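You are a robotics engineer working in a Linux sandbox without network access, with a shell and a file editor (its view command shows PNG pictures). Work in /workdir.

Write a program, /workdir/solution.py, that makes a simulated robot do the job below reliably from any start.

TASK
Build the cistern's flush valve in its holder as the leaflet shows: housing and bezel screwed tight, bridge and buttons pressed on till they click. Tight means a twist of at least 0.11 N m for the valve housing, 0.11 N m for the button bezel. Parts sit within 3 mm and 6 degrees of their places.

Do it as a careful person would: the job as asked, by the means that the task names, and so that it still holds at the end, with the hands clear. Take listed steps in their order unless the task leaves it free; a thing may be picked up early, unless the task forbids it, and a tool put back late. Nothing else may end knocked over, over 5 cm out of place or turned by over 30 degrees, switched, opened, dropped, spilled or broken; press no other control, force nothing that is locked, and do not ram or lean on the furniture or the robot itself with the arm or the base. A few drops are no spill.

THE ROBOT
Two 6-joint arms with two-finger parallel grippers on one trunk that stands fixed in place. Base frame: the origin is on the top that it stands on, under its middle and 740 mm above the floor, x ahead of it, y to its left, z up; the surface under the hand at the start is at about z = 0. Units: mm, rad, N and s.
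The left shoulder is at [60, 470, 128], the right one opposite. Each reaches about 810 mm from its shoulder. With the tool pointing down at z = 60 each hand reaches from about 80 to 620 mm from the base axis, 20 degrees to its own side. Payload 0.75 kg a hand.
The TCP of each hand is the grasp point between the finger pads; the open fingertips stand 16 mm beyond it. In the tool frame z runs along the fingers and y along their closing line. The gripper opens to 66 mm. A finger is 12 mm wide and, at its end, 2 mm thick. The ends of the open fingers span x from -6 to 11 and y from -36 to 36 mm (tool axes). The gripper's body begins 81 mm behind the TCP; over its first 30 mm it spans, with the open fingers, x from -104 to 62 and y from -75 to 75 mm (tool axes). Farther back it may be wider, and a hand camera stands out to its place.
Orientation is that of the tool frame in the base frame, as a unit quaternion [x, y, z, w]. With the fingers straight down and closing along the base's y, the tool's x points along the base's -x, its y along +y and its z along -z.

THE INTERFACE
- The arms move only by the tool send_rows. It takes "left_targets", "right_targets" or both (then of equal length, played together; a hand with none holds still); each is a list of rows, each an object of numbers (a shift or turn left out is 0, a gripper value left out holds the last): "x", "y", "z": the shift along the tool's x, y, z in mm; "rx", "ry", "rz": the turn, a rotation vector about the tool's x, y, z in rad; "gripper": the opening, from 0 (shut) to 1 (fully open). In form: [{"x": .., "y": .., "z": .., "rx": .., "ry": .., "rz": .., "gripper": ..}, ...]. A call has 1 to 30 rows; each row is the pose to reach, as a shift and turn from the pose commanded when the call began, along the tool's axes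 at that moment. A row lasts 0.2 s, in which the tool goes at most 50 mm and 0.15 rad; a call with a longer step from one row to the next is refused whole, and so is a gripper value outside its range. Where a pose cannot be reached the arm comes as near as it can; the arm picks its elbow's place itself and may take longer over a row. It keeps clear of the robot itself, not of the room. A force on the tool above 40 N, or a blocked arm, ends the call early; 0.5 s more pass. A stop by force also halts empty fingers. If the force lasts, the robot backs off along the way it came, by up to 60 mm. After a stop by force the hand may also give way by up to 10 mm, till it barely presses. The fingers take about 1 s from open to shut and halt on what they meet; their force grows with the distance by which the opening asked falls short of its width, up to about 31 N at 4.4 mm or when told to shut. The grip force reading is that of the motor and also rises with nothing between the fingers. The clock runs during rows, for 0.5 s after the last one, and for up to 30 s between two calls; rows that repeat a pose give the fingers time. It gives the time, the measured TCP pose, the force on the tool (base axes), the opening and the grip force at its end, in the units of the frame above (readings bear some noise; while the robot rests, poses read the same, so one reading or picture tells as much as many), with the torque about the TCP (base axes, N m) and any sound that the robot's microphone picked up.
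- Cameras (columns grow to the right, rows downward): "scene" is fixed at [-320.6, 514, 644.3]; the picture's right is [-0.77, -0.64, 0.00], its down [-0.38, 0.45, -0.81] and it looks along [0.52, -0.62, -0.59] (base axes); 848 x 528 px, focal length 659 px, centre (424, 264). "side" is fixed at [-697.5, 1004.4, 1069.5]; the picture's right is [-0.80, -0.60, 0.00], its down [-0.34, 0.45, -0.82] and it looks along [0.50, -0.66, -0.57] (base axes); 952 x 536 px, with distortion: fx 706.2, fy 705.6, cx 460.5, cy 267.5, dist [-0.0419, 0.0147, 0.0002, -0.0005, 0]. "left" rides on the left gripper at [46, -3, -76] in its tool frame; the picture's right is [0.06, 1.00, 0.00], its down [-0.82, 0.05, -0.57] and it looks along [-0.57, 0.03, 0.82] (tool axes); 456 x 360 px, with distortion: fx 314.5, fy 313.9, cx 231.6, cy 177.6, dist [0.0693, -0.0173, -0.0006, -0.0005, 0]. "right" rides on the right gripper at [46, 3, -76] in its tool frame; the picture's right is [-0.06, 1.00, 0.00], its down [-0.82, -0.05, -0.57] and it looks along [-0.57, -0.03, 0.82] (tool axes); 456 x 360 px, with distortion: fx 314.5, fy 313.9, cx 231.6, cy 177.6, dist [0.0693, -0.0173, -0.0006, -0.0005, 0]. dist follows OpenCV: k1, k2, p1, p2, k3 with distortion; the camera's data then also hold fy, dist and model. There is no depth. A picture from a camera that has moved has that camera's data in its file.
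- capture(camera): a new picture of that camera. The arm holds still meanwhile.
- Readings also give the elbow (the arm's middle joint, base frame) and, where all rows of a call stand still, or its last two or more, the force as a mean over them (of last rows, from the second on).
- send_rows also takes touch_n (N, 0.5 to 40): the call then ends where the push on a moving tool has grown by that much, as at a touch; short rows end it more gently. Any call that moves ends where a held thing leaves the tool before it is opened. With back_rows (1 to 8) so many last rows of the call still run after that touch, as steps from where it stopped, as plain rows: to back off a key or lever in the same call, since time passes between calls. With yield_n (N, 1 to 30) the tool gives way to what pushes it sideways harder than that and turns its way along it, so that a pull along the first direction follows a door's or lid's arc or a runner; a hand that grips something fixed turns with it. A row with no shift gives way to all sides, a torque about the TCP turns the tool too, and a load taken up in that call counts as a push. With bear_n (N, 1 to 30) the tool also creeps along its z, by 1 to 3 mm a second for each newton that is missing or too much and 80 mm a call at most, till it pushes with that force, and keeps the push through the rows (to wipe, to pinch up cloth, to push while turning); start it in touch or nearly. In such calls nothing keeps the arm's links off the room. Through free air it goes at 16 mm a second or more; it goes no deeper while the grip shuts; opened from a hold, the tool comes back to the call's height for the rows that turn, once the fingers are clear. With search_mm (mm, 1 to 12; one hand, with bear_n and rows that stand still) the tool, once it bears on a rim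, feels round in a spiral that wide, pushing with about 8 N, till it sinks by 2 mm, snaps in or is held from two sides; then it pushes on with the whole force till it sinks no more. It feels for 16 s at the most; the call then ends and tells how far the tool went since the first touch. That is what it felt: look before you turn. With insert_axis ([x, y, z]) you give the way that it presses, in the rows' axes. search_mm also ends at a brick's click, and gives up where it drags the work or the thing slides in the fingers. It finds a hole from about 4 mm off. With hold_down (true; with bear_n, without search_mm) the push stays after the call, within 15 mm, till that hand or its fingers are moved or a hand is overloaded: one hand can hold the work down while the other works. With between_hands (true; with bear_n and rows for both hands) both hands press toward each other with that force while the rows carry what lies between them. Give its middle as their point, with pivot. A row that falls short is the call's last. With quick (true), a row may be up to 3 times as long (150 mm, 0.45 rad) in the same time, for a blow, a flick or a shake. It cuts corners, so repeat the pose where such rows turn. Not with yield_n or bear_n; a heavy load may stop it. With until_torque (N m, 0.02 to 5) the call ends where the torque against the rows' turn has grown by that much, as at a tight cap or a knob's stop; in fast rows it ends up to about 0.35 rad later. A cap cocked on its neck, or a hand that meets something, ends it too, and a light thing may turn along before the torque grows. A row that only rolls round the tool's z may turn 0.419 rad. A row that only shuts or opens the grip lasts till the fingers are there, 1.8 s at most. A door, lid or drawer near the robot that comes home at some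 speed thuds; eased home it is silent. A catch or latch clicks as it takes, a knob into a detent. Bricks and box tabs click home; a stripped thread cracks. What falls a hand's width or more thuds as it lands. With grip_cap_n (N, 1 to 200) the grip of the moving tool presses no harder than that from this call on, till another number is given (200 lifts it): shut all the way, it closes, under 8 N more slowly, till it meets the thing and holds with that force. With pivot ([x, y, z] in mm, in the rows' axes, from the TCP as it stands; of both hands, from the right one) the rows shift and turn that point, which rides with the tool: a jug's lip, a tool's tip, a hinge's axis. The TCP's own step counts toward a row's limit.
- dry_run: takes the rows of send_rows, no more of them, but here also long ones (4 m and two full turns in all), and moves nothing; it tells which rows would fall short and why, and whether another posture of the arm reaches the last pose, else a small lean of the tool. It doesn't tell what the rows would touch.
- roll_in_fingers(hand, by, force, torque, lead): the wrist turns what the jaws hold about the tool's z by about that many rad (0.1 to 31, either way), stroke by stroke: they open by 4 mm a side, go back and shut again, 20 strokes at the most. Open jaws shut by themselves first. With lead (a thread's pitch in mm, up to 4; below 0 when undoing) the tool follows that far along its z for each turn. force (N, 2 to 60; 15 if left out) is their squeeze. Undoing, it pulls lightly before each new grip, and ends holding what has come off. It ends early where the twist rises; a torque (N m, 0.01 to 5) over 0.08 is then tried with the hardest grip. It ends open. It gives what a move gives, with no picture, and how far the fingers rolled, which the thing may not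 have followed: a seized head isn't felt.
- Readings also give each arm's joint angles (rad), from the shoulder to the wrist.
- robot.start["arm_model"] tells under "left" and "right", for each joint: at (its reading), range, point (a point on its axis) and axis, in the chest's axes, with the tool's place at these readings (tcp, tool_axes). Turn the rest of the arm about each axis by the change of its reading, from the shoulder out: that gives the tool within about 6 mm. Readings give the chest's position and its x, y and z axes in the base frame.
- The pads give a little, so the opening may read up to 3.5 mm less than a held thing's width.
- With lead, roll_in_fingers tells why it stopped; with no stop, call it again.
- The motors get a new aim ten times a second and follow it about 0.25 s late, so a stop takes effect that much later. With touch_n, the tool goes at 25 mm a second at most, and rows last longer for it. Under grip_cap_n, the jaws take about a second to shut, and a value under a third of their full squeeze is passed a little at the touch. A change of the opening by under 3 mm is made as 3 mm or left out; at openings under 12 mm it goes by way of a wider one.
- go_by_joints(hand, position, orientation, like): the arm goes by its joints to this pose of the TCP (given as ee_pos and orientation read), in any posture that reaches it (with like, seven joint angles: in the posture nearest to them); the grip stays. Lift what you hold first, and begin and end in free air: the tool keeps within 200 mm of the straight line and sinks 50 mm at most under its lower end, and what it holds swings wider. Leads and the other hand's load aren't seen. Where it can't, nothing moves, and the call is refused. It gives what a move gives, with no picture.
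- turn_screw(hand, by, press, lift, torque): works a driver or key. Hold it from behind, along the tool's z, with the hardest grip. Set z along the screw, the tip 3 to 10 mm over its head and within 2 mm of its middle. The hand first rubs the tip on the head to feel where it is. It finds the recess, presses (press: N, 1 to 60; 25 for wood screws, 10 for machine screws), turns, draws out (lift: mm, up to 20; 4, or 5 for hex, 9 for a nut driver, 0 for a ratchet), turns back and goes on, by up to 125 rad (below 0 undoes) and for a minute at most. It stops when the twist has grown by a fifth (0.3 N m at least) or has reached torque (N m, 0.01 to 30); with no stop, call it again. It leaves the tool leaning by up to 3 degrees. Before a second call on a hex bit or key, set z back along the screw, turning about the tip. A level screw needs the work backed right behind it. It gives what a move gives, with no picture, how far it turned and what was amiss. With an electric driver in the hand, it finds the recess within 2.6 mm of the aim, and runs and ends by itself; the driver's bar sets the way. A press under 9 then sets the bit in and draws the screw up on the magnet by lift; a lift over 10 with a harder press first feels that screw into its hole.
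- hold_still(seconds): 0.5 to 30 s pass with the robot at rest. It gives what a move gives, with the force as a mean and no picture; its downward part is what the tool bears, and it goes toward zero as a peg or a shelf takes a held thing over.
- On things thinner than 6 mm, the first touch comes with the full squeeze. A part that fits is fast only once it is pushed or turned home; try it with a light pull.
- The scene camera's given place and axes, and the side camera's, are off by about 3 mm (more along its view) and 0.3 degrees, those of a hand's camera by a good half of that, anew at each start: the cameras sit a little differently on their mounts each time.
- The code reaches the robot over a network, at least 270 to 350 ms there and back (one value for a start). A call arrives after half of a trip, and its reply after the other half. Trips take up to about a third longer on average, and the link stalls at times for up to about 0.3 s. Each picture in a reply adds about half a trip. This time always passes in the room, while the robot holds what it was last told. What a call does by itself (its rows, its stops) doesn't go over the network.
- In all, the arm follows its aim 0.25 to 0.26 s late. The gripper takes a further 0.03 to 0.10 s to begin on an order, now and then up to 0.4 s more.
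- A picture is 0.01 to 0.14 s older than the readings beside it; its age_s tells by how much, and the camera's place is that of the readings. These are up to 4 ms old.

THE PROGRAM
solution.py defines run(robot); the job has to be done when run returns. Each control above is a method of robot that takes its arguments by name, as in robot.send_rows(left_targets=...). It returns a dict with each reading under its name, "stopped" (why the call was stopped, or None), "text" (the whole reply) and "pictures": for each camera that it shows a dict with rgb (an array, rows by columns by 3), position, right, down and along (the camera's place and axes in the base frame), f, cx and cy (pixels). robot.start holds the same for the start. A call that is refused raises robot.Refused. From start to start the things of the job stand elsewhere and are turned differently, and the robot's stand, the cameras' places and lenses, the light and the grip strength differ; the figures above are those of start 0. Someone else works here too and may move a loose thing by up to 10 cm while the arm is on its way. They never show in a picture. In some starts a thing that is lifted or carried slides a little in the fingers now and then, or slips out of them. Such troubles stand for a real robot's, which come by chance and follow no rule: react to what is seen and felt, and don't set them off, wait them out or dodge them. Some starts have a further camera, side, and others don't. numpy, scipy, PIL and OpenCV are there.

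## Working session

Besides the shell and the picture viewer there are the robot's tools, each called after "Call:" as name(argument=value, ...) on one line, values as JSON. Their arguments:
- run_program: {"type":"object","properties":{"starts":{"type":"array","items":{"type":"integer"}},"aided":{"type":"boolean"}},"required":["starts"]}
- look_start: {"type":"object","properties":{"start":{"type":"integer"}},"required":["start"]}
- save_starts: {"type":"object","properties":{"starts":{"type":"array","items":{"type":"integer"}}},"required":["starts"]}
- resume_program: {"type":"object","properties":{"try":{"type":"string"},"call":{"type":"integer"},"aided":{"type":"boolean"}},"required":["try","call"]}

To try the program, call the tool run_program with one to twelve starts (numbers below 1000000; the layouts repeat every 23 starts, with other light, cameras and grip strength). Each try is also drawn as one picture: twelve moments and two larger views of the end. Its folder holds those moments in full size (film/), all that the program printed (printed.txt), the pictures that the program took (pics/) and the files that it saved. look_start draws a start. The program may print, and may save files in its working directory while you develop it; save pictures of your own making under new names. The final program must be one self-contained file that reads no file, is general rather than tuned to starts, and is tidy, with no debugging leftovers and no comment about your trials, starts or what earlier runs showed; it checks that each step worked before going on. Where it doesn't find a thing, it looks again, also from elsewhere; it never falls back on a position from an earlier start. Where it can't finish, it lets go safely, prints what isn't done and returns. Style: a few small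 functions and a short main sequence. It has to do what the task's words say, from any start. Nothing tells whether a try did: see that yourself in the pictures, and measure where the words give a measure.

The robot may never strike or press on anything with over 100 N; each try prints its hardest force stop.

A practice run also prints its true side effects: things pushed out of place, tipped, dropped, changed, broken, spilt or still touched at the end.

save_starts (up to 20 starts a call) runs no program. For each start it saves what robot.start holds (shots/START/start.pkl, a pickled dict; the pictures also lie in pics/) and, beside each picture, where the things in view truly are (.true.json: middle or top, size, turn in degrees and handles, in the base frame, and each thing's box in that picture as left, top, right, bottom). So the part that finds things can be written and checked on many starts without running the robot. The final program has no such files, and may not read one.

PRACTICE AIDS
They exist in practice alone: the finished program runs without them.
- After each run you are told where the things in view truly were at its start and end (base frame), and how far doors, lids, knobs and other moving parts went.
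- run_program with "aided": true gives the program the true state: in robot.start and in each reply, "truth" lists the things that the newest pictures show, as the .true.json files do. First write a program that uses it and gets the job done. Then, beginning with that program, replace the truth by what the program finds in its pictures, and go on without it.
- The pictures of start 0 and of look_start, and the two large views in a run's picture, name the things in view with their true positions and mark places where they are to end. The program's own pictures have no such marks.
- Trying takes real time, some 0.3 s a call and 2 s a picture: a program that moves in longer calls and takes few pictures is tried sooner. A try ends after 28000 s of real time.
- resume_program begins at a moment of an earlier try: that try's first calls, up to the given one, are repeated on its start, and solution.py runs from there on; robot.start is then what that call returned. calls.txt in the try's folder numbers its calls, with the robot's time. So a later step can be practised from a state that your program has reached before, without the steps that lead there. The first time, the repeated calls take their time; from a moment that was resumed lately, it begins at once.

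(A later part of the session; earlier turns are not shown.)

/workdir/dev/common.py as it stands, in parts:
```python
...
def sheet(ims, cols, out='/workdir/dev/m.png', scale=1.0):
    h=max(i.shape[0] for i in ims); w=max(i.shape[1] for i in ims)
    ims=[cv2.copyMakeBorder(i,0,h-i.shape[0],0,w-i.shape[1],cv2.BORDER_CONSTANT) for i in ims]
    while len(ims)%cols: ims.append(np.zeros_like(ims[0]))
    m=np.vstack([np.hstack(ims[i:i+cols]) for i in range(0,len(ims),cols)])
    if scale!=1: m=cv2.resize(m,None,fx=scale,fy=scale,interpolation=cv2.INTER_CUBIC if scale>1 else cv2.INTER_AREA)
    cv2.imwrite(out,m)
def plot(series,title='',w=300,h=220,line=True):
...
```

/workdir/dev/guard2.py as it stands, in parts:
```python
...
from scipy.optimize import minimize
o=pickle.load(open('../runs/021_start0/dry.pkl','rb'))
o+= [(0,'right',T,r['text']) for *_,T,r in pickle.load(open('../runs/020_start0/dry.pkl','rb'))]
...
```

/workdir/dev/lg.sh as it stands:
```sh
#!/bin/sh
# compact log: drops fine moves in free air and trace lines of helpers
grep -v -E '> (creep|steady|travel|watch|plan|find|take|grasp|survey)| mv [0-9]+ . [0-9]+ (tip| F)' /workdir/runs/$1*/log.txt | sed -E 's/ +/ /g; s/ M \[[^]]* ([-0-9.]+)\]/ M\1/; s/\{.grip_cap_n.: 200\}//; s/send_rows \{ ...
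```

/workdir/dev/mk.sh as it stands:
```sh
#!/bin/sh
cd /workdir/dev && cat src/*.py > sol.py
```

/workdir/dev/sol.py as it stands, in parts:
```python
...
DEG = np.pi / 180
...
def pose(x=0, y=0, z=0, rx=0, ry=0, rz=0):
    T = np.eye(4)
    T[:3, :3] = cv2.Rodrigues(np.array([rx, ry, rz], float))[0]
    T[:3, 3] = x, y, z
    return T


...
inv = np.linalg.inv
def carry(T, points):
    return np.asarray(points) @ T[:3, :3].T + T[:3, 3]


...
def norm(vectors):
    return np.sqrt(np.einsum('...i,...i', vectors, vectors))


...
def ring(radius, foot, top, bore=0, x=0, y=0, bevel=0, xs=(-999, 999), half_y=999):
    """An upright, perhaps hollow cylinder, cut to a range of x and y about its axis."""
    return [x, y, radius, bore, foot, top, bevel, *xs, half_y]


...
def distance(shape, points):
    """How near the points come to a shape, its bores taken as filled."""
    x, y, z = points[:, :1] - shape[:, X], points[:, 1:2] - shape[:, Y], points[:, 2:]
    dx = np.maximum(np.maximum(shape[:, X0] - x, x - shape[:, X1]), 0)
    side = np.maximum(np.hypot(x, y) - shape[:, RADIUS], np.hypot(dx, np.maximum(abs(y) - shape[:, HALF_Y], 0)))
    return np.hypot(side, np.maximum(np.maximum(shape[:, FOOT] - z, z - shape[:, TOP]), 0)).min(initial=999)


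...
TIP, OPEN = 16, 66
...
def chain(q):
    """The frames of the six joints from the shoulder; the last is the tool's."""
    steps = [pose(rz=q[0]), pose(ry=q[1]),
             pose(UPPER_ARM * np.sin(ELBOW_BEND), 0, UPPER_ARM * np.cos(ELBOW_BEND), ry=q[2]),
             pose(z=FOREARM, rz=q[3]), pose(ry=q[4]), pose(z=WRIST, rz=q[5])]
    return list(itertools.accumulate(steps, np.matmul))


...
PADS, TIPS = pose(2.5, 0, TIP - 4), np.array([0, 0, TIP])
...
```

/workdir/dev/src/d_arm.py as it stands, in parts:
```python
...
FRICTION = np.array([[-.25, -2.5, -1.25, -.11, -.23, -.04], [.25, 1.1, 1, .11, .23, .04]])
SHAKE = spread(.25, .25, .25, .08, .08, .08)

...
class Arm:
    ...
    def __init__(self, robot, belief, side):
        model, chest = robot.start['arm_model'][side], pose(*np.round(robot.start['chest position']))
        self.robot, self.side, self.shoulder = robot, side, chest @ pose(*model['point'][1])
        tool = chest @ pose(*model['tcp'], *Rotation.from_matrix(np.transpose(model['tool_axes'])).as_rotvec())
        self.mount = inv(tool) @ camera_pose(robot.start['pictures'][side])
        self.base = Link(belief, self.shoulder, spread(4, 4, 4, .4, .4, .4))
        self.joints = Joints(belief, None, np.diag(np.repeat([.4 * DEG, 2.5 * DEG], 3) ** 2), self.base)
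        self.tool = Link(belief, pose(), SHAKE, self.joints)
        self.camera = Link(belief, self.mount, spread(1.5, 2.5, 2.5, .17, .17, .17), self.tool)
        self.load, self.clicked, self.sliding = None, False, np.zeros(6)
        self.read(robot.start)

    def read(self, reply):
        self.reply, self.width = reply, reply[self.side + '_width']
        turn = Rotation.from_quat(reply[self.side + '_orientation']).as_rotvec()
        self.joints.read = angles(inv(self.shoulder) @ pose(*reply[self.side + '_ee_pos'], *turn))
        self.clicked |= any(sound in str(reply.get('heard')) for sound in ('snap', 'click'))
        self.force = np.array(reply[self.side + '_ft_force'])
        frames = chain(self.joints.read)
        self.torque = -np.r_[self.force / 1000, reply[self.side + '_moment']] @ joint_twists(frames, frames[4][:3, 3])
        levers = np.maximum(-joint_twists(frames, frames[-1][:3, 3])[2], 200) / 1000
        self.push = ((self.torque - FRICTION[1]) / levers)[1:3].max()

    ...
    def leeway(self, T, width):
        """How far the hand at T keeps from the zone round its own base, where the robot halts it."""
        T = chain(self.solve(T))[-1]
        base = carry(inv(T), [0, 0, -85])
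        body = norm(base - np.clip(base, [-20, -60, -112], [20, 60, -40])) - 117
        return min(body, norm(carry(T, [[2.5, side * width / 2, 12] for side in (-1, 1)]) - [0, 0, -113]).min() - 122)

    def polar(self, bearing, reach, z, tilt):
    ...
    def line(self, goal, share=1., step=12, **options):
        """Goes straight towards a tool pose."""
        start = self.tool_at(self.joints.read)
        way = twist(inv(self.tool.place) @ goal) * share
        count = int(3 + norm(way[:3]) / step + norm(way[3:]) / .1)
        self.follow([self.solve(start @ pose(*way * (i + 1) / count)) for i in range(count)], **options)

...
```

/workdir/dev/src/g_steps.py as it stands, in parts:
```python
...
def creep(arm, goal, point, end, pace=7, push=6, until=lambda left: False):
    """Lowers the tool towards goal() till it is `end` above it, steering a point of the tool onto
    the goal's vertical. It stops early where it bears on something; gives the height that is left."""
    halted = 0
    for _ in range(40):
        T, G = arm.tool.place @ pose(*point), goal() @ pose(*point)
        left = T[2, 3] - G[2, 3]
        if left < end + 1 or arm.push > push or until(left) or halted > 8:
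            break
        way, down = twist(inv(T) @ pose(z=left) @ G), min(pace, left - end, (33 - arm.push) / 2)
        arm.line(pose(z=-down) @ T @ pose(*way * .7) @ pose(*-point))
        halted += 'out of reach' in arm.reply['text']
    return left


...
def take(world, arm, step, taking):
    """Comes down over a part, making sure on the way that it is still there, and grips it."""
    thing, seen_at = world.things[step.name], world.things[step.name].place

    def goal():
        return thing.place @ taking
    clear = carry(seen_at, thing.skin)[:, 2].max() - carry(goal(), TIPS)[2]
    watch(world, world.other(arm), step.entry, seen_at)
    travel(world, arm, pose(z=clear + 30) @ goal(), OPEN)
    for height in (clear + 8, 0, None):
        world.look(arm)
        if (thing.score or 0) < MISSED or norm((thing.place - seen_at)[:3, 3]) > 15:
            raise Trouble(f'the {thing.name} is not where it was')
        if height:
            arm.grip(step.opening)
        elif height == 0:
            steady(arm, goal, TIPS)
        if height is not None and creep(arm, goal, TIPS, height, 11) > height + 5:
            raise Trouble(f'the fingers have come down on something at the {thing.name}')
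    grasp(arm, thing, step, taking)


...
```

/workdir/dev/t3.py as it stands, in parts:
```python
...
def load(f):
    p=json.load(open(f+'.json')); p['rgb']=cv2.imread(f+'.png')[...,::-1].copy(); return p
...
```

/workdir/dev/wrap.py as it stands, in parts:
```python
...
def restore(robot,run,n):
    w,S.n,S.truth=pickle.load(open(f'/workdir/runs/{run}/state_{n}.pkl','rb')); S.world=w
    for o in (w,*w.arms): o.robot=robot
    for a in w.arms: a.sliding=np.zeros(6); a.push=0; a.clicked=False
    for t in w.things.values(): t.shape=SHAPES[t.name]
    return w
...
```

```bash
cd /workdir/dev; export OMP_NUM_THREADS=1; grep ' mv' ../runs/023*/log.txt | cut -c1-100 | head -5; python - <<'F'
from common import *
from sol import *
np.set_printoptions(precision=2,suppress=True,linewidth=200)
for run in ('019','023'):
    m=pickle.load(open(glob.glob(f'../runs/{run}*/moves.pkl')[0],'rb'))
    q=m[5][5]; F=chain(q); T=pose(rz=-q[0])@F[-1]; print(q,q/DEG); print(T); print([ (pose(rz=-q[0])@f)[:3,3] for f in F])
F
ls ../runs/023_start0/film
```

```text
    mv 635 l 5 tip[-413.9 -398.1 151.8] F [0.4 0.2 2.2] M [-0.02 0.06 -0.01] w 65.7 
    mv 636 r 24 tip[-1.8 0.2 81.6] F [0.6 0.5 4.1] M [-0.16 0.18 -0.04] w 66.1 
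    mv 638 r 3 tip[-1.5 0.4 81.1] F [0.7 -0.2 4.3] M [-0.16 0.19 0.01] w 58.9 {'grip_cap_n': 200}
    mv 639 r 3 tip[-1.5 0.4 81.1] F [-0.6 -0.4 4.5] M [-0.15 0.15 -0.02] w 58.9 
    mv 640 r 3 tip[-1.5 0.4 81.1] F [0.4 -0.6 5.2] M [-0.15 0.13 0.00] w 58.9 
[ 0.69 -0.67  2.58 -0.06  1.31 -0.22] [ 39.74 -38.37 147.82  -3.63  75.27 -12.89]
[[ -0.97  -0.24  -0.08 127.03]
 [ -0.24   0.97  -0.06 -12.23]
 [  0.09  -0.04  -0.99 -26.4 ]
 [  0.     0.     0.     1.  ]]
[array([0., 0., 0.]), array([0., 0., 0.]), array([-139.55,   -0.  ,  272.16]), array([143.33,  -0.  , 172.26]), array([143.33,  -0.  , 172.26]), array([127.03, -12.23, -26.4 ])]
[ 0.74 -0.46  2.49 -0.09  1.41 -0.17] [ 42.62 -26.44 142.9   -5.35  80.68  -9.52]
[[ -0.94  -0.2   -0.29 129.85]
 [ -0.18   0.98  -0.09 -18.39]
 [  0.31  -0.03  -0.95 -28.6 ]
 [  0.     0.     0.     1.  ]]
[array([0., 0., 0.]), array([0., 0., 0.]), array([-80.27,  -0.  , 295.13]), array([188.31,  -0.  , 161.47]), array([188.31,  -0.  , 161.47]), array([129.85, -18.39, -28.6 ])]
00_1073s.png
01_1073s.png
02_1073s.png
03_1073s.png
04_1073s.png
05_1073s.png
06_1111s.png
07_1111s.png
08_1111s.png
09_1111s.png
10_1111s.png
11_1111s.png
```

View /workdir/runs/023_start0/film.png

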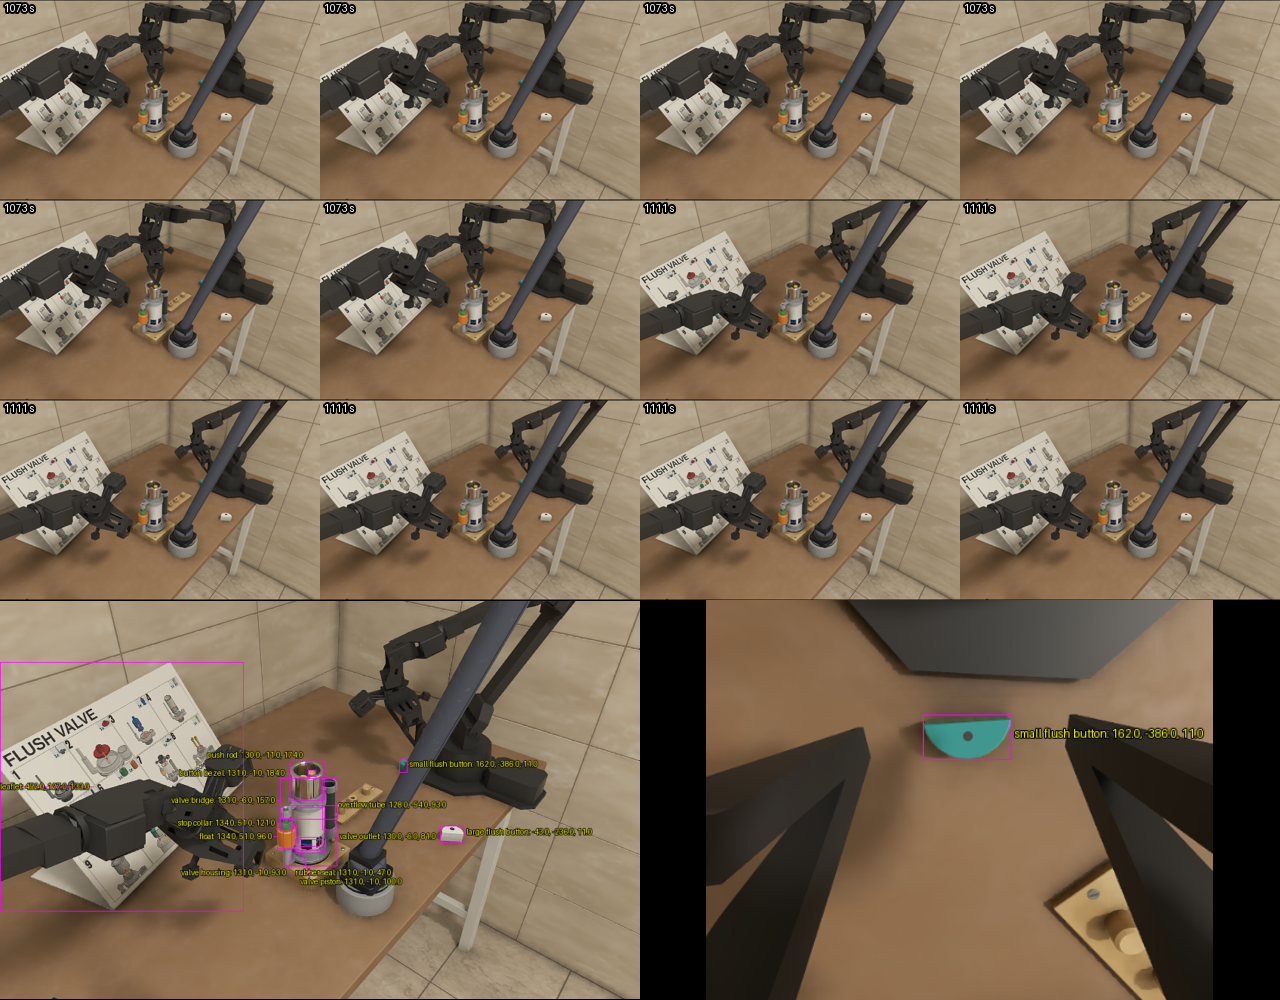

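```bash
cd /workdir/dev; python - <<'F'
p='src/d_arm.py'; s=open(p).read()
s=s.replace('''        return min(body, norm(carry(T, [[2.5, side * width / 2, 12] for side in (-1, 1)]) - [0, 0, -113]).min() - 122)
''','''        x, y, z = abs(carry(T, [[2.5, side * width / 2, TIP] for side in (-1, 1)]) + [0, 0, 128]).T
        return min(body, np.max([x - 113, y - 113, .707 * (x + y) - 120, z - 85], axis=0).min())

    def outward(self, T):
        out = (T - self.shoulder)[:3, 3] * [1, 1, 0]
        return out / norm(out)
''')
s=s.replace("self.load, self.clicked, self.sliding = None, False, np.zeros(6)","self.load, self.clicked, self.halts, self.sliding = None, False, 0, np.zeros(6)")
s=s.replace("        self.force = np.array(reply","        self.halts += \"robot's body\" in reply.get('text', '')\n        self.force = np.array(reply")
open(p,'w').write(s)
p='src/g_steps.py'; s=open(p).read()
s=s.replace("    halted = 0\n    for _ in range(40):","    halts = arm.halts\n    for _ in range(40):").replace("or halted > 8:","or arm.halts > halts + 6:").replace("        halted += 'out of reach' in arm.reply['text']\n","")
s=s.replace('''world.things[step.name].place

    def goal():
        return thing.place @ taking
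''','''world.things[step.name].place
    arm.halts = 0

    def goal():
        T = thing.place @ taking
        return pose(*arm.outward(T) * min(max(1 - arm.leeway(T, step.opening), 0) + 1.2 * arm.halts, 9)) @ T
''')
open(p,'w').write(s)
F
sed -i 's/a.clicked=False/a.clicked=False; a.halts=0/' wrap.py; sh mk.sh
```

```text
(no output)
```

Call:
resume_program(try="018_start0", call=634, aided=true)

```text
start 0: the program ran to its end; ended at 1108 s after 11 calls; force stops 0; side effects: none; picture: runs/024_start0/film.png
truly, at the start (base frame, mm): rubber seal middle [89.0, 183.0, 9.0], turned -86.0 degrees; valve piston middle [-16.0, 140.0, 44.0], turned -103.0 degrees; overflow tube middle [170.0, -242.0, 63.0], turned -90.0 degrees; float middle [198.0, 109.0, 18.0], turned -89.0 degrees; stop collar middle [167.0, 282.0, 7.0], turned -62.0 degrees; push rod middle [170.0, -152.0, 30.0], turned -90.0 degrees; push rod middle [170.0, -192.0, 30.0], turned -90.0 degrees; valve housing middle [76.0, 263.0, 55.0], turned -92.0 degrees; valve bridge middle [71.0, -193.0, 17.0], turned -82.0 degrees; button bezel middle [244.0, -350.0, 22.0], turned -86.0 degrees; large flush button middle [-43.0, -236.0, 11.0], turned -56.0 degrees; small flush button middle [162.0, -386.0, 11.0], turned -129.0 degrees; leaflet middle [452.0, 127.0, 133.0], turned -74.0 degrees; valve outlet middle [130.0, -6.0, 81.0], turned -90.0 degrees
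truly, at the end (base frame, mm): rubber seal middle [131.0, -1.0, 47.0], turned -30.0 degrees; valve piston middle [131.0, -1.0, 100.0], turned -44.0 degrees; overflow tube middle [128.0, -54.0, 93.0], turned -62.0 degrees; float middle [134.0, 51.0, 96.0], turned -101.0 degrees; stop collar middle [134.0, 51.0, 121.0], turned -82.0 degrees; push rod middle [130.0, -11.0, 174.0], turned -81.0 degrees; valve housing middle [131.0, -1.0, 93.0], turned -86.0 degrees; valve bridge middle [131.0, -6.0, 157.0], turned -93.0 degrees; button bezel middle [131.0, -1.0, 184.0], turned -39.0 degrees; large flush button middle [-43.0, -236.0, 11.0], turned -56.0 degrees; small flush button middle [162.0, -386.0, 11.0], turned -129.0 degrees; valve outlet middle [130.0, -6.0, 81.0], turned -93.0 degrees; leaflet middle [452.0, 127.0, 133.0], turned -74.0 degrees
```

```bash
cd /workdir/dev; sh lg.sh 024 | head -120
```

```text
> fit small button #634 t=0
 chosen [ 150. -160. 0. 0. 0. -33.6] ['right', (12, 180), (12, 180)]
 ! 636  the arm would meet the robot's body; short by 11.0 mm and 0.0 rad)"} None
 look 637 r small button loose 0.56/1.0/1 [391.7 49.9 -1.4 0.2 0.4 -34.8] true[383 52] z[0 22] tilt 0 yaw -36 
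 ! 639  the arm would meet the robot's body; short by 5.0 mm and 0.0 rad)"} None
 ! 640  the arm would meet the robot's body; short by 3.0 mm and 0.0 rad)"} None
 ! 641  the arm would meet the robot's body; short by 3.0 mm and 0.0 rad)"} None
 ! 642  the arm would meet the robot's body; short by 3.0 mm and 0.0 rad)"} None
 ! 643  the arm would meet the robot's body; short by 4.0 mm and 0.0 rad)"} None
 ! 644  the arm would meet the robot's body; short by 3.0 mm and 0.0 rad)"} None
 ! 645  the arm would meet the robot's body; short by 3.0 mm and 0.0 rad)"} None
 TROUBLE in take the fingers have come down on something at the small button
 TROUBLE in fit the fingers have come down on something at the small button
Traceback (most recent call last):
 File "/workdir/dev/wrap.py", line 88, in main
 try: body(Spy(robot))
 ~~~~^^^^^^^^^^^^
 File "solution.py", line 7, in body
 for st in STEPS[10:12]: sol.fit(w,st)
 ~~~~~~~^^^^^^
 File "/workdir/dev/wrap.py", line 77, in h
 r=g(*a,**k)
 File "/workdir/dev/sol.py", line 1104, in fit
 take(world, arm, move, taking)
 ~~~~^^^^^^^^^^^^^^^^^^^^^^^^^^
 File "/workdir/dev/wrap.py", line 77, in h
 r=g(*a,**k)
 File "/workdir/dev/sol.py", line 956, in take
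 raise Trouble(f'the fingers have come down on something at the {thing.name}')
sol.Trouble: the fingers have come down on something at the small button
real time 32 cpu 18
```

```bash
cd /workdir/dev; export OMP_NUM_THREADS=1; grep ' mv' ../runs/024*/log.txt | cut -c1-100 | tail -8; python - <<'F'
from common import *
from sol import *
import re
np.set_printoptions(precision=1,suppress=True,linewidth=200)
for run in ('019','024'):
    m=pickle.load(open(glob.glob(f'../runs/{run}*/moves.pkl')[0],'rb'))
    for k in m[1:10:2]+m[-1:]:
        q=k[5]; T=pose(z=128)@chain(q)[-1]; print(T[:3,3],carry(T,[[0,29.5,16],[0,-29.5,16]]).ravel(), carry(T,[[0,75,-75],[0,-75,-75],[60,0,-75]]).ravel())
o=pickle.load(open('../runs/022_start0/dry.pkl','rb'))
for k,s,T,t in o[48:48+24]+o[96:96+18]: print((T@PADS)[:3,3]-[60,-470,0],round(norm((T@PADS)[:2,3]-[60,-470])),re.sub(r"right hand would fall short: |the arm would meet the robot's|; no clear.*",'',t))
F
```

```text
    mv 638 r 3 tip[-3.1 0.8 82.2] F [-0.2 0.5 3.7] M [-0.07 0.17 -0.03] w 58.9 {'grip_cap_n': 200}
    mv 639 r 4 tip[-3.3 0.6 81.4] F [0.4 -1.0 4.7] M [-0.12 0.20 -0.07] w 58.9 
    mv 640 r 4 tip[-3.3 0.6 81.4] F [0.3 -1.5 5.3] M [-0.15 0.22 -0.05] w 58.9 
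    mv 641 r 4 tip[-3.3 0.6 81.4] F [0.3 0.8 4.8] M [-0.16 0.19 -0.01] w 58.9 
    mv 642 r 4 tip[-3.3 0.6 81.4] F [0.5 0.1 4.8] M [-0.15 0.22 -0.06] w 58.9 
    mv 643 r 4 tip[-3.3 0.6 81.4] F [-1.0 -0.3 5.1] M [-0.11 0.22 -0.04] w 58.9 
    mv 644 r 4 tip[-3.3 0.6 81.4] F [-1.0 -0.4 4.4] M [-0.15 0.16 -0.03] w 58.9 
    mv 645 r 4 tip[-3.3 0.6 81.4] F [-0.4 0.8 4.7] M [-0.12 0.21 -0.05] w 58.9 
[105.4  72.2 102.5] [ 81.2  88.   85.4 128.8  53.2  87.8] [ 46.7 123.9 174.1 167.6  35.4 180.1  71.7  31.6 182.7]
[105.5  71.8 101.6] [ 81.3  87.6  84.5 128.9  52.8  86.9] [ 46.8 123.5 173.2 167.7  35.  179.2  71.8  31.2 181.8]
[105.5  71.8 101.6] [ 81.3  87.6  84.5 128.9  52.8  86.9] [ 46.8 123.5 173.2 167.7  35.  179.2  71.8  31.2 181.8]
[105.5  71.8 101.6] [ 81.3  87.6  84.5 128.9  52.8  86.9] [ 46.8 123.5 173.2 167.7  35.  179.2  71.8  31.2 181.8]
[105.5  71.8 101.6] [ 81.3  87.6  84.5 128.9  52.8  86.9] [ 46.8 123.5 173.2 167.7  35.  179.2  71.8  31.2 181.8]
[105.4  71.7 101.5] [ 81.2  87.5  84.4 128.8  52.7  86.8] [ 46.7 123.4 173.1 167.6  34.9 179.1  71.7  31.1 181.7]
[108.1  74.8 101. ] [ 82.4  88.7  84.5 130.2  54.2  86.4] [ 55.8 134.4 171.5 177.3  46.5 176.3  82.   43.5 187.9]
[108.3  74.6  99.7] [ 82.6  88.5  83.2 130.4  53.9  85.1] [ 56.2 134.4 170.1 177.7  46.6 174.9  82.4  43.6 186.8]
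[108.3  74.6  99.7] [ 82.6  88.5  83.2 130.4  53.9  85.1] [ 56.2 134.4 170.1 177.7  46.6 174.9  82.4  43.6 186.8]
[108.3  74.6  99.7] [ 82.6  88.5  83.2 130.4  53.9  85.1] [ 56.2 134.4 170.1 177.7  46.6 174.9  82.4  43.6 186.8]
[108.3  74.6  99.7] [ 82.6  88.5  83.2 130.4  53.9  85.1] [ 56.2 134.4 170.1 177.7  46.6 174.9  82.4  43.6 186.8]
[108.3  74.6  99.7] [ 82.6  88.5  83.2 130.4  53.9  85.1] [ 56.2 134.4 170.1 177.7  46.6 174.9  82.4  43.6 186.8]
[108.9 108.9  10. ] 154 every row is in reach
[86.3 86.3 10. ] 122 every row is in reach
[75. 75. 10.] 106 row 3, 4 (row 3:  body; short by 14.0 mm and 0.017 rad
[80.6 80.6 10. ] 114 row 3, 4 (row 3:  body; short by 4.0 mm and 0.0 rad
[83.4 83.4 10. ] 118 row 4 (row 4:  body; short by 14.0 mm and 0.0 rad
[84.9 84.9 10. ] 120 every row is in reach
[108.9 108.9  10. ] 154 every row is in reach
[86.3 86.3 10. ] 122 row 3, 4 (row 3:  body; short by 5.0 mm and 0.017 rad
[97.6 97.6 10. ] 138 every row is in reach
[91.9 91.9 10. ] 130 row 4 (row 4:  body; short by 14.0 mm and 0.0 rad
[94.8 94.8 10. ] 134 every row is in reach
[93.3 93.3 10. ] 132 every row is in reach
[108.9 108.9  10. ] 154 every row is in reach
[86.3 86.3 10. ] 122 row 3, 4 (row 3:  body; short by 19.0 mm and 0.035 rad
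[97.6 97.6 10. ] 138 row 4 (row 4:  body; short by 45.0 mm and 0.0 rad
[103.2 103.2  10. ] 146 every row is in reach
[100.4 100.4  10. ] 142 row 4 (row 4:  body; short by 16.0 mm and 0.0 rad
[101.8 101.8  10. ] 144 row 4 (row 4:  body; short by 14.0 mm and 0.0 rad
[108.9 108.9  10. ] 154 row 4 (row 4:  body; short by 24.0 mm and 0.0 rad
[131.5 131.5  10. ] 186 every row is in reach
[120.2 120.2  10. ] 170 every row is in reach
[114.6 114.6  10. ] 162 every row is in reach
[111.7 111.7  10. ] 158 row 4 (row 4:  body; short by 16.0 mm and 0.0 rad
[113.1 113.1  10. ] 160 row 4 (row 4:  body; short by 12.0 mm and 0.0 rad
[108.9 108.9  10. ] 154 every row is in reach
[86.3 86.3 10. ] 122 every row is in reach
[75. 75. 10.] 106 row 3, 4 (row 3:  body; short by 15.0 mm and 0.052 rad
[80.6 80.6 10. ] 114 row 3, 4 (row 3:  body; short by 4.0 mm and 0.017 rad; another posture of the arm reaches the last pose)
[83.4 83.4 10. ] 118 every row is in reach
[82. 82. 10.] 116 row 4 (row 4:  body; short by 60.0 mm and 0.0 rad; another posture of the arm reaches the last pose)
[108.9 108.9  10. ] 154 every row is in reach
[86.3 86.3 10. ] 122 row 3, 4 (row 3:  body; short by 7.0 mm and 0.017 rad; another posture of the arm reaches the last pose)
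[97.6 97.6 10. ] 138 every row is in reach
[91.9 91.9 10. ] 130 every row is in reach
[89.1 89.1 10. ] 126 row 4 (row 4:  body; short by 42.0 mm and 0.0 rad; another posture of the arm reaches the last pose)
[90.5 90.5 10. ] 128 every row is in reach
[108.9 108.9  10. ] 154 every row is in reach
[86.3 86.3 10. ] 122 row 3, 4 (row 3:  body; short by 19.0 mm and 0.07 rad
[97.6 97.6 10. ] 138 every row is in reach
[91.9 91.9 10. ] 130 row 3, 4 (row 3:  body; short by 9.0 mm and 0.035 rad
[94.8 94.8 10. ] 134 row 3, 4 (row 3:  body; short by 4.0 mm and 0.017 rad; another posture of the arm reaches the last pose)
[96.2 96.2 10. ] 136 every row is in reach
```

```bash
cd /workdir/dev; export OMP_NUM_THREADS=1; cat > guard3.py <<'F'
import re
from common import *
from sol import *
from scipy.optimize import least_squares
np.set_printoptions(precision=1,suppress=True,linewidth=200)
o=[(s,T,t,66) for k,s,T,t in pickle.load(open('../runs/021_start0/dry.pkl','rb')) if k==0]
ws=[66]*5+[36]*5+[66]*3
o+=[(s,T,t.replace('row 3, 4','row 2, 3').replace('row 4','row 3'),ws[i//48]) for i,(k,s,T,t) in enumerate(pickle.load(open('../runs/022_start0/dry.pkl','rb')))]
B=[];Fr=[]
for s,T,t,w in o:
    M=(np.diag([1,-1,1,1.])@pose(-60,-470) if s=='left' else pose(-60,470))@T
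    m=re.search(r"short: row 3 \(row 3: the arm would meet the robot's body; short by ([\d.]+) mm and 0.0 rad",t)
    if m: B.append((pose(z=float(m.group(1)))@M,w))
    elif 'every' in t: Fr+=[(pose(z=z)@M,w) for z in (4,30,60)]
for run in ('019','024'):
    B+=[(pose(z=128)@chain(pickle.load(open(glob.glob(f'../runs/{run}*/moves.pkl')[0],'rb'))[5][5])[-1],59)]
print(len(B),len(Fr))
def tips(L,dy=0,z=16): return np.array([carry(T,[[0,s*(w/2+dy),z] for s in(-1,1)]) for T,w in L])
ims=[]
for dy,z in ((0,16),(15,-15),(30,-60)):
    b=tips(B,dy,z); b=b[np.arange(len(b)),norm(b[...,:2]).argmin(1)]; f=tips(Fr,dy,z).reshape(-1,3); f=f[(norm(f[:,:2])<170)]; b=b[norm(b[:,:2])<170]; fl=f[f[:,2]<75]
    ims.append(plot([(fl[:,0],fl[:,1]),(b[:,0],b[:,1]),(b[-2:,0],b[-2:,1])],f'xy {dy} {z}',420,420,False))
    ims.append(plot([(norm(f[:,:2]),f[:,2]),(norm(b[:,:2]),b[:,2]),(norm(b[-2:,:2]),b[-2:,2])],'rz',420,420,False))
sheet(ims[::2]+ims[1::2],3); pickle.dump((B,Fr),open('guard.pkl','wb'))
F
python guard3.py
```

```text
335 1857
```

View /workdir/dev/m.png

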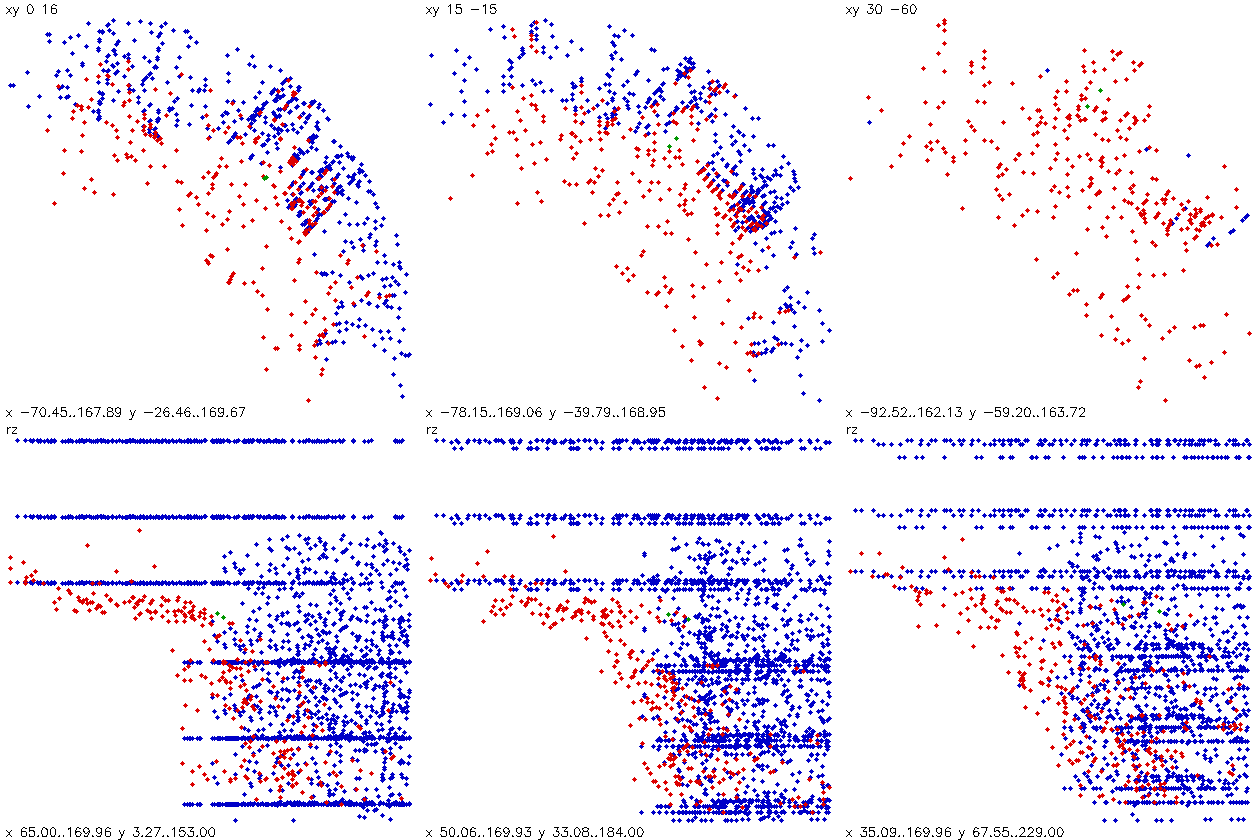

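```bash
cd /workdir/dev; export OMP_NUM_THREADS=1; cat > guard4.py <<'F'
from common import *
from sol import *
from scipy.optimize import least_squares
np.set_printoptions(precision=1,suppress=True,linewidth=200)
B,Fr=pickle.load(open('guard.pkl','rb')); T=np.array([t for t,w in B+Fr]); W=np.array([w for t,w in B+Fr]); n=len(B)
u=np.linspace(0,1,12)
def g1(p):
    ax,ay,h,rc,m,y0,y1,x0,x1,x2,x3,z1=p
    P=np.array([np.stack(np.broadcast_arrays(xa+(xb-xa)*u,s*(W[:,None]/2+k*(y0+(y1-y0)*u)),16+(z1-16)*u,1),-1) for s in(-1,1) for xa,xb in((x0,x1),(x2,x3)) for k in (0,1)])
    Q=np.einsum('nij,knuj->knui',T,P); d=np.stack([abs(Q[...,0])-ax+rc,abs(Q[...,1])-ay+rc],-1)
    side=norm(np.maximum(d,0))+np.minimum(d.max(-1),0)-rc; e=np.stack([side,Q[...,2]-h],-1)
    return (norm(np.maximum(e,0))+np.minimum(e.max(-1),0)).min((0,2))-m
def g2(p):
    ax,ay,h,rc,y0,y1,r0,r1,z0,z1=p
    P=np.array([np.stack(np.broadcast_arrays(2,s*(W[:,None]/2+(y0+(y1-y0)*u)),z0+(z1-z0)*u,1),-1) for s in(-1,1)])
    Q=np.einsum('nij,knuj->knui',T,P); d=np.stack([abs(Q[...,0])-ax+rc,abs(Q[...,1])-ay+rc],-1)
    side=norm(np.maximum(d,0))+np.minimum(d.max(-1),0)-rc; e=np.stack([side,Q[...,2]-h],-1)
    return (norm(np.maximum(e,0))+np.minimum(e.max(-1),0)-(r0+(r1-r0)*u)).min((0,2))
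for g,p0 in ((g1,[90,90,65,30,20,2,27,9,30,-2,-28,-60]),(g2,[90,90,65,30,3,15,23,45,12,-60])):
    def res(p): G=g(p); return np.r_[G[:n],np.minimum(G[n:],0)]
    r=least_squares(res,p0,loss='cauchy',f_scale=1.5); G=g(r.x)
    print(r.x,r.cost,np.percentile(G[:n],[1,5,25,50,75,95,99]),np.percentile(G[n:],[0,.5,1,2]),G[n-2:n])
F
python guard4.py
```

```text
[ 307.6  302.6  296.2  284.4 -208.7   22.6   20.3    4.1   65.9    4.1  -84.5 -106.5] 787.4951047062843 [-7.4 -4.7 -1.1  1.4  6.1 14.1 30.4] [-12.   -4.2  -2.1  -0.4] [8.1 9.5]
[ 108.   102.8   90.    85.1    0.8   11.3   11.2   60.4    0.9 -202. ] 830.8553679578542 [-6.1 -4.1 -0.9  2.   7.6 28.  38.1] [-4.8 -1.4 -0.6  0.5] [-0.1  1.1]
```

```bash
cd /workdir/dev; python - <<'F'
p='src/d_arm.py'; s=open(p).read()
a=s.index("        base = carry(inv(T), [0, 0, -85])"); b=s.index("    def outward")
s=s[:a]+'''        return min(distance(GUARDED, carry(T, [[2, side * (width / 2 + 1 + back / 20), 3 - back] for side in (-1, 1)]))
                   - 11 - back / 4 for back in (0, 30, 60, 90))

'''+s[b:]
s=s.replace("SHAKE = spread","GUARDED = np.array([ring(85, -128, -38, x=x, y=y) for x in (-23, 0, 23) for y in (-18, 18)])\nSHAKE = spread")
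open(p,'w').write(s)
p='src/g_steps.py'; s=open(p).read()
s=s.replace("    halts = arm.halts\n    for _ in range(40):","    halts = [arm.halts] * 2\n    for _ in range(40):").replace("or arm.halts > halts + 6:","or arm.halts > halts[0] + 7:")
s=s.replace("""        arm.line(pose(z=-down) @ T @ pose(*way * .7) @ pose(*-point))
""","""        arm.line(pose(z=1.5 if halts[-1] > halts[-2] else -down) @ T @ pose(*way * .7) @ pose(*-point))
        halts.append(arm.halts)
""")
open(p,'w').write(s)
F
sh mk.sh
```

```text
(no output)
```

Call:
resume_program(try="018_start0", call=634, aided=true)

```text
start 0: the program ran to its end; ended at 1161 s after 48 calls; force stops 0; side effects: ut flush housing is still touched; picture: runs/025_start0/film.png
truly, at the start (base frame, mm): rubber seal middle [89.0, 183.0, 9.0], turned -86.0 degrees; valve piston middle [-16.0, 140.0, 44.0], turned -103.0 degrees; overflow tube middle [170.0, -242.0, 63.0], turned -90.0 degrees; float middle [198.0, 109.0, 18.0], turned -89.0 degrees; stop collar middle [167.0, 282.0, 7.0], turned -62.0 degrees; push rod middle [170.0, -152.0, 30.0], turned -90.0 degrees; push rod middle [170.0, -192.0, 30.0], turned -90.0 degrees; valve housing middle [76.0, 263.0, 55.0], turned -92.0 degrees; valve bridge middle [71.0, -193.0, 17.0], turned -82.0 degrees; button bezel middle [244.0, -350.0, 22.0], turned -86.0 degrees; large flush button middle [-43.0, -236.0, 11.0], turned -56.0 degrees; small flush button middle [162.0, -386.0, 11.0], turned -129.0 degrees; leaflet middle [452.0, 127.0, 133.0], turned -74.0 degrees; valve outlet middle [130.0, -6.0, 81.0], turned -90.0 degrees
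truly, at the end (base frame, mm): rubber seal middle [127.0, 1.0, 50.0], turned -27.0 degrees; valve piston middle [123.0, 3.0, 103.0], turned -41.0 degrees; overflow tube middle [123.0, -50.0, 98.0], turned -61.0 degrees; float middle [123.0, 55.0, 98.0], turned -99.0 degrees; stop collar middle [121.0, 56.0, 123.0], turned -79.0 degrees; push rod middle [116.0, -5.0, 178.0], turned -78.0 degrees; valve housing middle [123.0, 3.0, 96.0], turned -83.0 degrees; valve bridge middle [118.0, 0.0, 160.0], turned -90.0 degrees; button bezel middle [116.0, 6.0, 187.0], turned -36.0 degrees; large flush button middle [-43.0, -236.0, 11.0], turned -56.0 degrees; small flush button middle [205.0, -181.0, 16.0], turned 59.0 degrees; valve outlet middle [124.0, -3.0, 84.0], turned -90.0 degrees; leaflet middle [452.0, 127.0, 133.0], turned -74.0 degrees
```

```bash
cd /workdir/dev; sh lg.sh 025 | head -120
```

```text
> fit small button #634 t=0
 chosen [ 190. -160. 0. 0. -0. -93.6] ['right', (16, 180), (16, 180)]
 ! 636  the arm would meet the robot's body; short by 10.0 mm and 0.0 rad)"} None
 look 637 r small button loose 0.55/1.0/1 [391.7 49.9 -1.4 0.2 0.4 -34.8] true[383 52] z[0 22] tilt 0 yaw -36 
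 ! 639  the arm would meet the robot's body; short by 5.0 mm and 0.0 rad)"} None
 look 646 r small button loose 0.53/1.0/1 [391.7 50.0 -1.5 0.3 0.4 -34.7] true[383 52] z[0 22] tilt 0 yaw -36 
 look 649 r small button loose 0.52/1.0/1 [391.7 50.0 -1.5 0.3 0.4 -34.7] true[383 52] z[0 22] tilt 0 yaw -36 
 > bring small button #650 t=1115
 mv 651 r 8 part[389.0 53.3 45.9 1.7 -0.5 -34.4] F [1.1 0.9 -6.9] M0.06 w 39.9 
 look 652 r small button held 0.89/0.7/3 [385.8 55.0 43.3 8.0 -4.6 -33.6] grip[0.4 -0.1 -3.4 -0.3 7.9] true[380 55] z[48 70] tilt 2 yaw -34 
 mv 653 r 14 part[158.0 75.3 14.5 -0.6 -0.3 -0.4] F [1.5 -0.3 4.1] M-0.03 w 39.9 
 > lower small button #653 t=1122
 look 654 r small button held 0.79/0.8/0 [158.0 75.4 14.8 -0.6 -0.1 -0.2] grip[0.5 -0.1 -3.2 -0.4 7.9] true[150 75] z[16 41] tilt 9 yaw -1 
 look 655 l small button held - [158.0 75.8 14.9 -0.6 -0.3 -0.2] grip[0.5 -0.1 -3.2 -0.4 7.9] true[150 75] z[16 41] tilt 9 yaw -1 
 mv 656 r 3 part[156.9 76.4 9.0 -0.4 -0.0 0.0] F [2.8 0.9 4.6] M0.05 w 39.9 
 look 657 r small button held 0.82/0.8/0 [156.4 76.4 8.6 -0.2 0.0 0.0] grip[0.5 -0.1 -3.0 -0.4 7.9] true[148 75] z[10 35] tilt 8 yaw -1 
 look 658 l small button held - [156.4 76.5 8.7 -0.2 -0.0 0.0] grip[0.5 -0.1 -3.0 -0.4 7.9] true[148 75] z[10 35] tilt 8 yaw -1 
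 mv 659 r 3 part[156.6 76.5 8.7 -0.2 -0.0 0.0] F [4.3 -2.6 10.2] M0.11 w 39.9 
 mv 660 r 3 part[156.6 76.4 8.6 -0.2 0.2 0.2] F [5.2 -8.3 11.6] M0.27 w 39.9 
 mv 661 r 3 part[156.6 76.5 8.6 0.0 0.1 0.2] F [9.7 -1.3 11.2] M0.23 w 39.9 
 mv 662 r 3 part[154.0 77.5 8.9 0.6 -0.2 -1.0] F [5.4 -16.6 1.2] M0.36 w 39.9 
 mv 663 r 3 part[153.9 77.7 8.8 0.5 -0.0 -0.5] F [9.8 -7.1 3.2] M0.28 w 39.9 
 mv 664 r 3 part[154.9 77.3 9.1 0.4 -0.3 -0.9] F [12.8 -5.9 -1.3] M0.31 w 39.9 
 mv 665 r 3 part[155.3 77.2 9.2 0.3 -0.2 -0.8] F [15.6 -3.0 -0.8] M0.27 w 39.9 
 mv 666 r 3 part[154.8 77.1 8.4 0.4 0.5 0.5] F [17.4 -0.8 21.1] M0.20 w 39.9 
 mv 667 r 3 part[154.3 77.1 8.2 0.6 0.7 1.0] F [15.0 -1.3 4.6] M0.49 w 39.9 
 mv 668 r 3 part[154.1 77.2 8.5 0.7 0.8 1.3] F [11.5 -2.4 1.3] M0.33 w 39.9 
 mv 669 r 3 part[150.2 77.6 16.8 1.7 0.7 1.0] F [10.1 -2.9 -10.9] M0.39 w 39.9 
 look 670 r small button held 0.74/0.8/1 [149.6 77.7 14.8 1.7 0.8 1.4] grip[0.2 -0.1 -5.2 -0.5 7.9] true[143 76] z[17 42] tilt 11 yaw 1 
 look 671 l small button held 0.00/0.3/0 [149.6 77.7 14.9 1.7 0.8 1.4] grip[0.2 -0.1 -5.2 -0.5 7.9] true[143 76] z[17 42] tilt 11 yaw 1 
 mv 672 r 3 part[156.2 76.2 9.6 0.4 0.4 -0.1] F [14.7 -0.3 8.2] M0.02 w 39.9 
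 look 673 r small button held 0.83/0.9/0 [155.9 76.4 8.9 0.4 0.3 -0.1] grip[0.2 -0.1 -5.5 -0.5 7.9] true[149 75] z[11 37] tilt 12 yaw -1 
 look 674 l small button held - [156.0 76.4 8.9 0.4 0.3 -0.1] grip[0.2 -0.1 -5.5 -0.5 7.9] true[149 75] z[11 36] tilt 12 yaw -1 
 mv 675 r 3 part[157.0 76.2 8.4 -0.3 0.3 -0.5] F [12.7 -11.4 3.1] M0.26 w 39.9 
 mv 676 r 3 part[157.0 76.2 8.2 -0.3 0.3 -0.5] F [14.8 -6.9 1.8] M0.13 w 39.9 
 mv 677 r 3 part[156.7 76.3 8.0 -0.2 0.2 -0.6] F [17.9 -6.5 -2.5] M0.14 w 39.9 
 mv 678 r 3 part[154.9 76.5 8.8 0.4 -0.2 -0.7] F [21.8 0.4 -4.7] M0.21 w 39.9 
 mv 679 r 3 part[154.6 76.5 9.1 0.4 -0.3 -0.2] F [21.0 -6.1 -7.5] M0.30 w 39.9 
 mv 680 r 3 part[154.6 76.6 9.3 0.5 -0.4 -0.1] F [23.1 0.5 -5.2] M0.34 w 39.9 
 mv 681 r 3 part[152.8 76.3 6.3 0.4 -0.2 0.3] F [21.4 -12.0 11.6] M0.29 w 39.1 
 ! 682 send_rows {} stopped in row 3 (right hand): the held thing left the tool; the commanded pose is now the measured one
 mv 682 r 3 part[140.2 38.2 3.8 1.9 1.7 -0.1] F [1.6 3.9 0.1] M-0.15 w 0.0 
 TROUBLE in lower the small button has slipped out of the fingers
 TROUBLE in fit the small button has slipped out of the fingers
Traceback (most recent call last):
 File "/workdir/dev/wrap.py", line 88, in main
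 try: body(Spy(robot))
 ~~~~^^^^^^^^^^^^
 File "solution.py", line 7, in body
 for st in STEPS[10:12]: sol.fit(w,st)
 ~~~~~~~^^^^^^
 File "/workdir/dev/wrap.py", line 77, in h
 r=g(*a,**k)
 File "/workdir/dev/sol.py", line 1106, in fit
 lower(world, arm, move)
 ~~~~~^^^^^^^^^^^^^^^^^^
 File "/workdir/dev/wrap.py", line 77, in h
 r=g(*a,**k)
 File "/workdir/dev/sol.py", line 995, in lower
 arm.ease()
 ~~~~~~~~^^
 File "/workdir/dev/sol.py", line 502, in ease
 self.send([change / 2, change, change])
 ~~~~~~~~~^^^^^^^^^^^^^^^^^^^^^^^^^^^^^^
 File "/workdir/dev/wrap.py", line 57, in send
 try: send0(arm,changes,width,**k)
 ~~~~~^^^^^^^^^^^^^^^^^^^^^^^
 File "/workdir/dev/sol.py", line 475, in send
 raise Trouble(f'the {self.load.name} has slipped out of the fingers')
sol.Trouble: the small button has slipped out of the fingers
real time 90 cpu 22
```

```bash
cd /workdir/dev; python - <<'F'
from common import *
r='../runs/025_start0'; fs=sorted(glob.glob(r+'/film/*.png'))
ims=[cv2.imread(f) for f in (fs[7],fs[-1])]; print(ims[0].shape)
ims=[cv2.resize(i,(760,473)) for i in ims]+[cv2.resize(cv2.imread(f'{r}/ov/{n:04d}.jpg'),(600,473)) for n in (649,657)]
sheet(ims,2)
F
```

```text
(400, 640, 3)
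```

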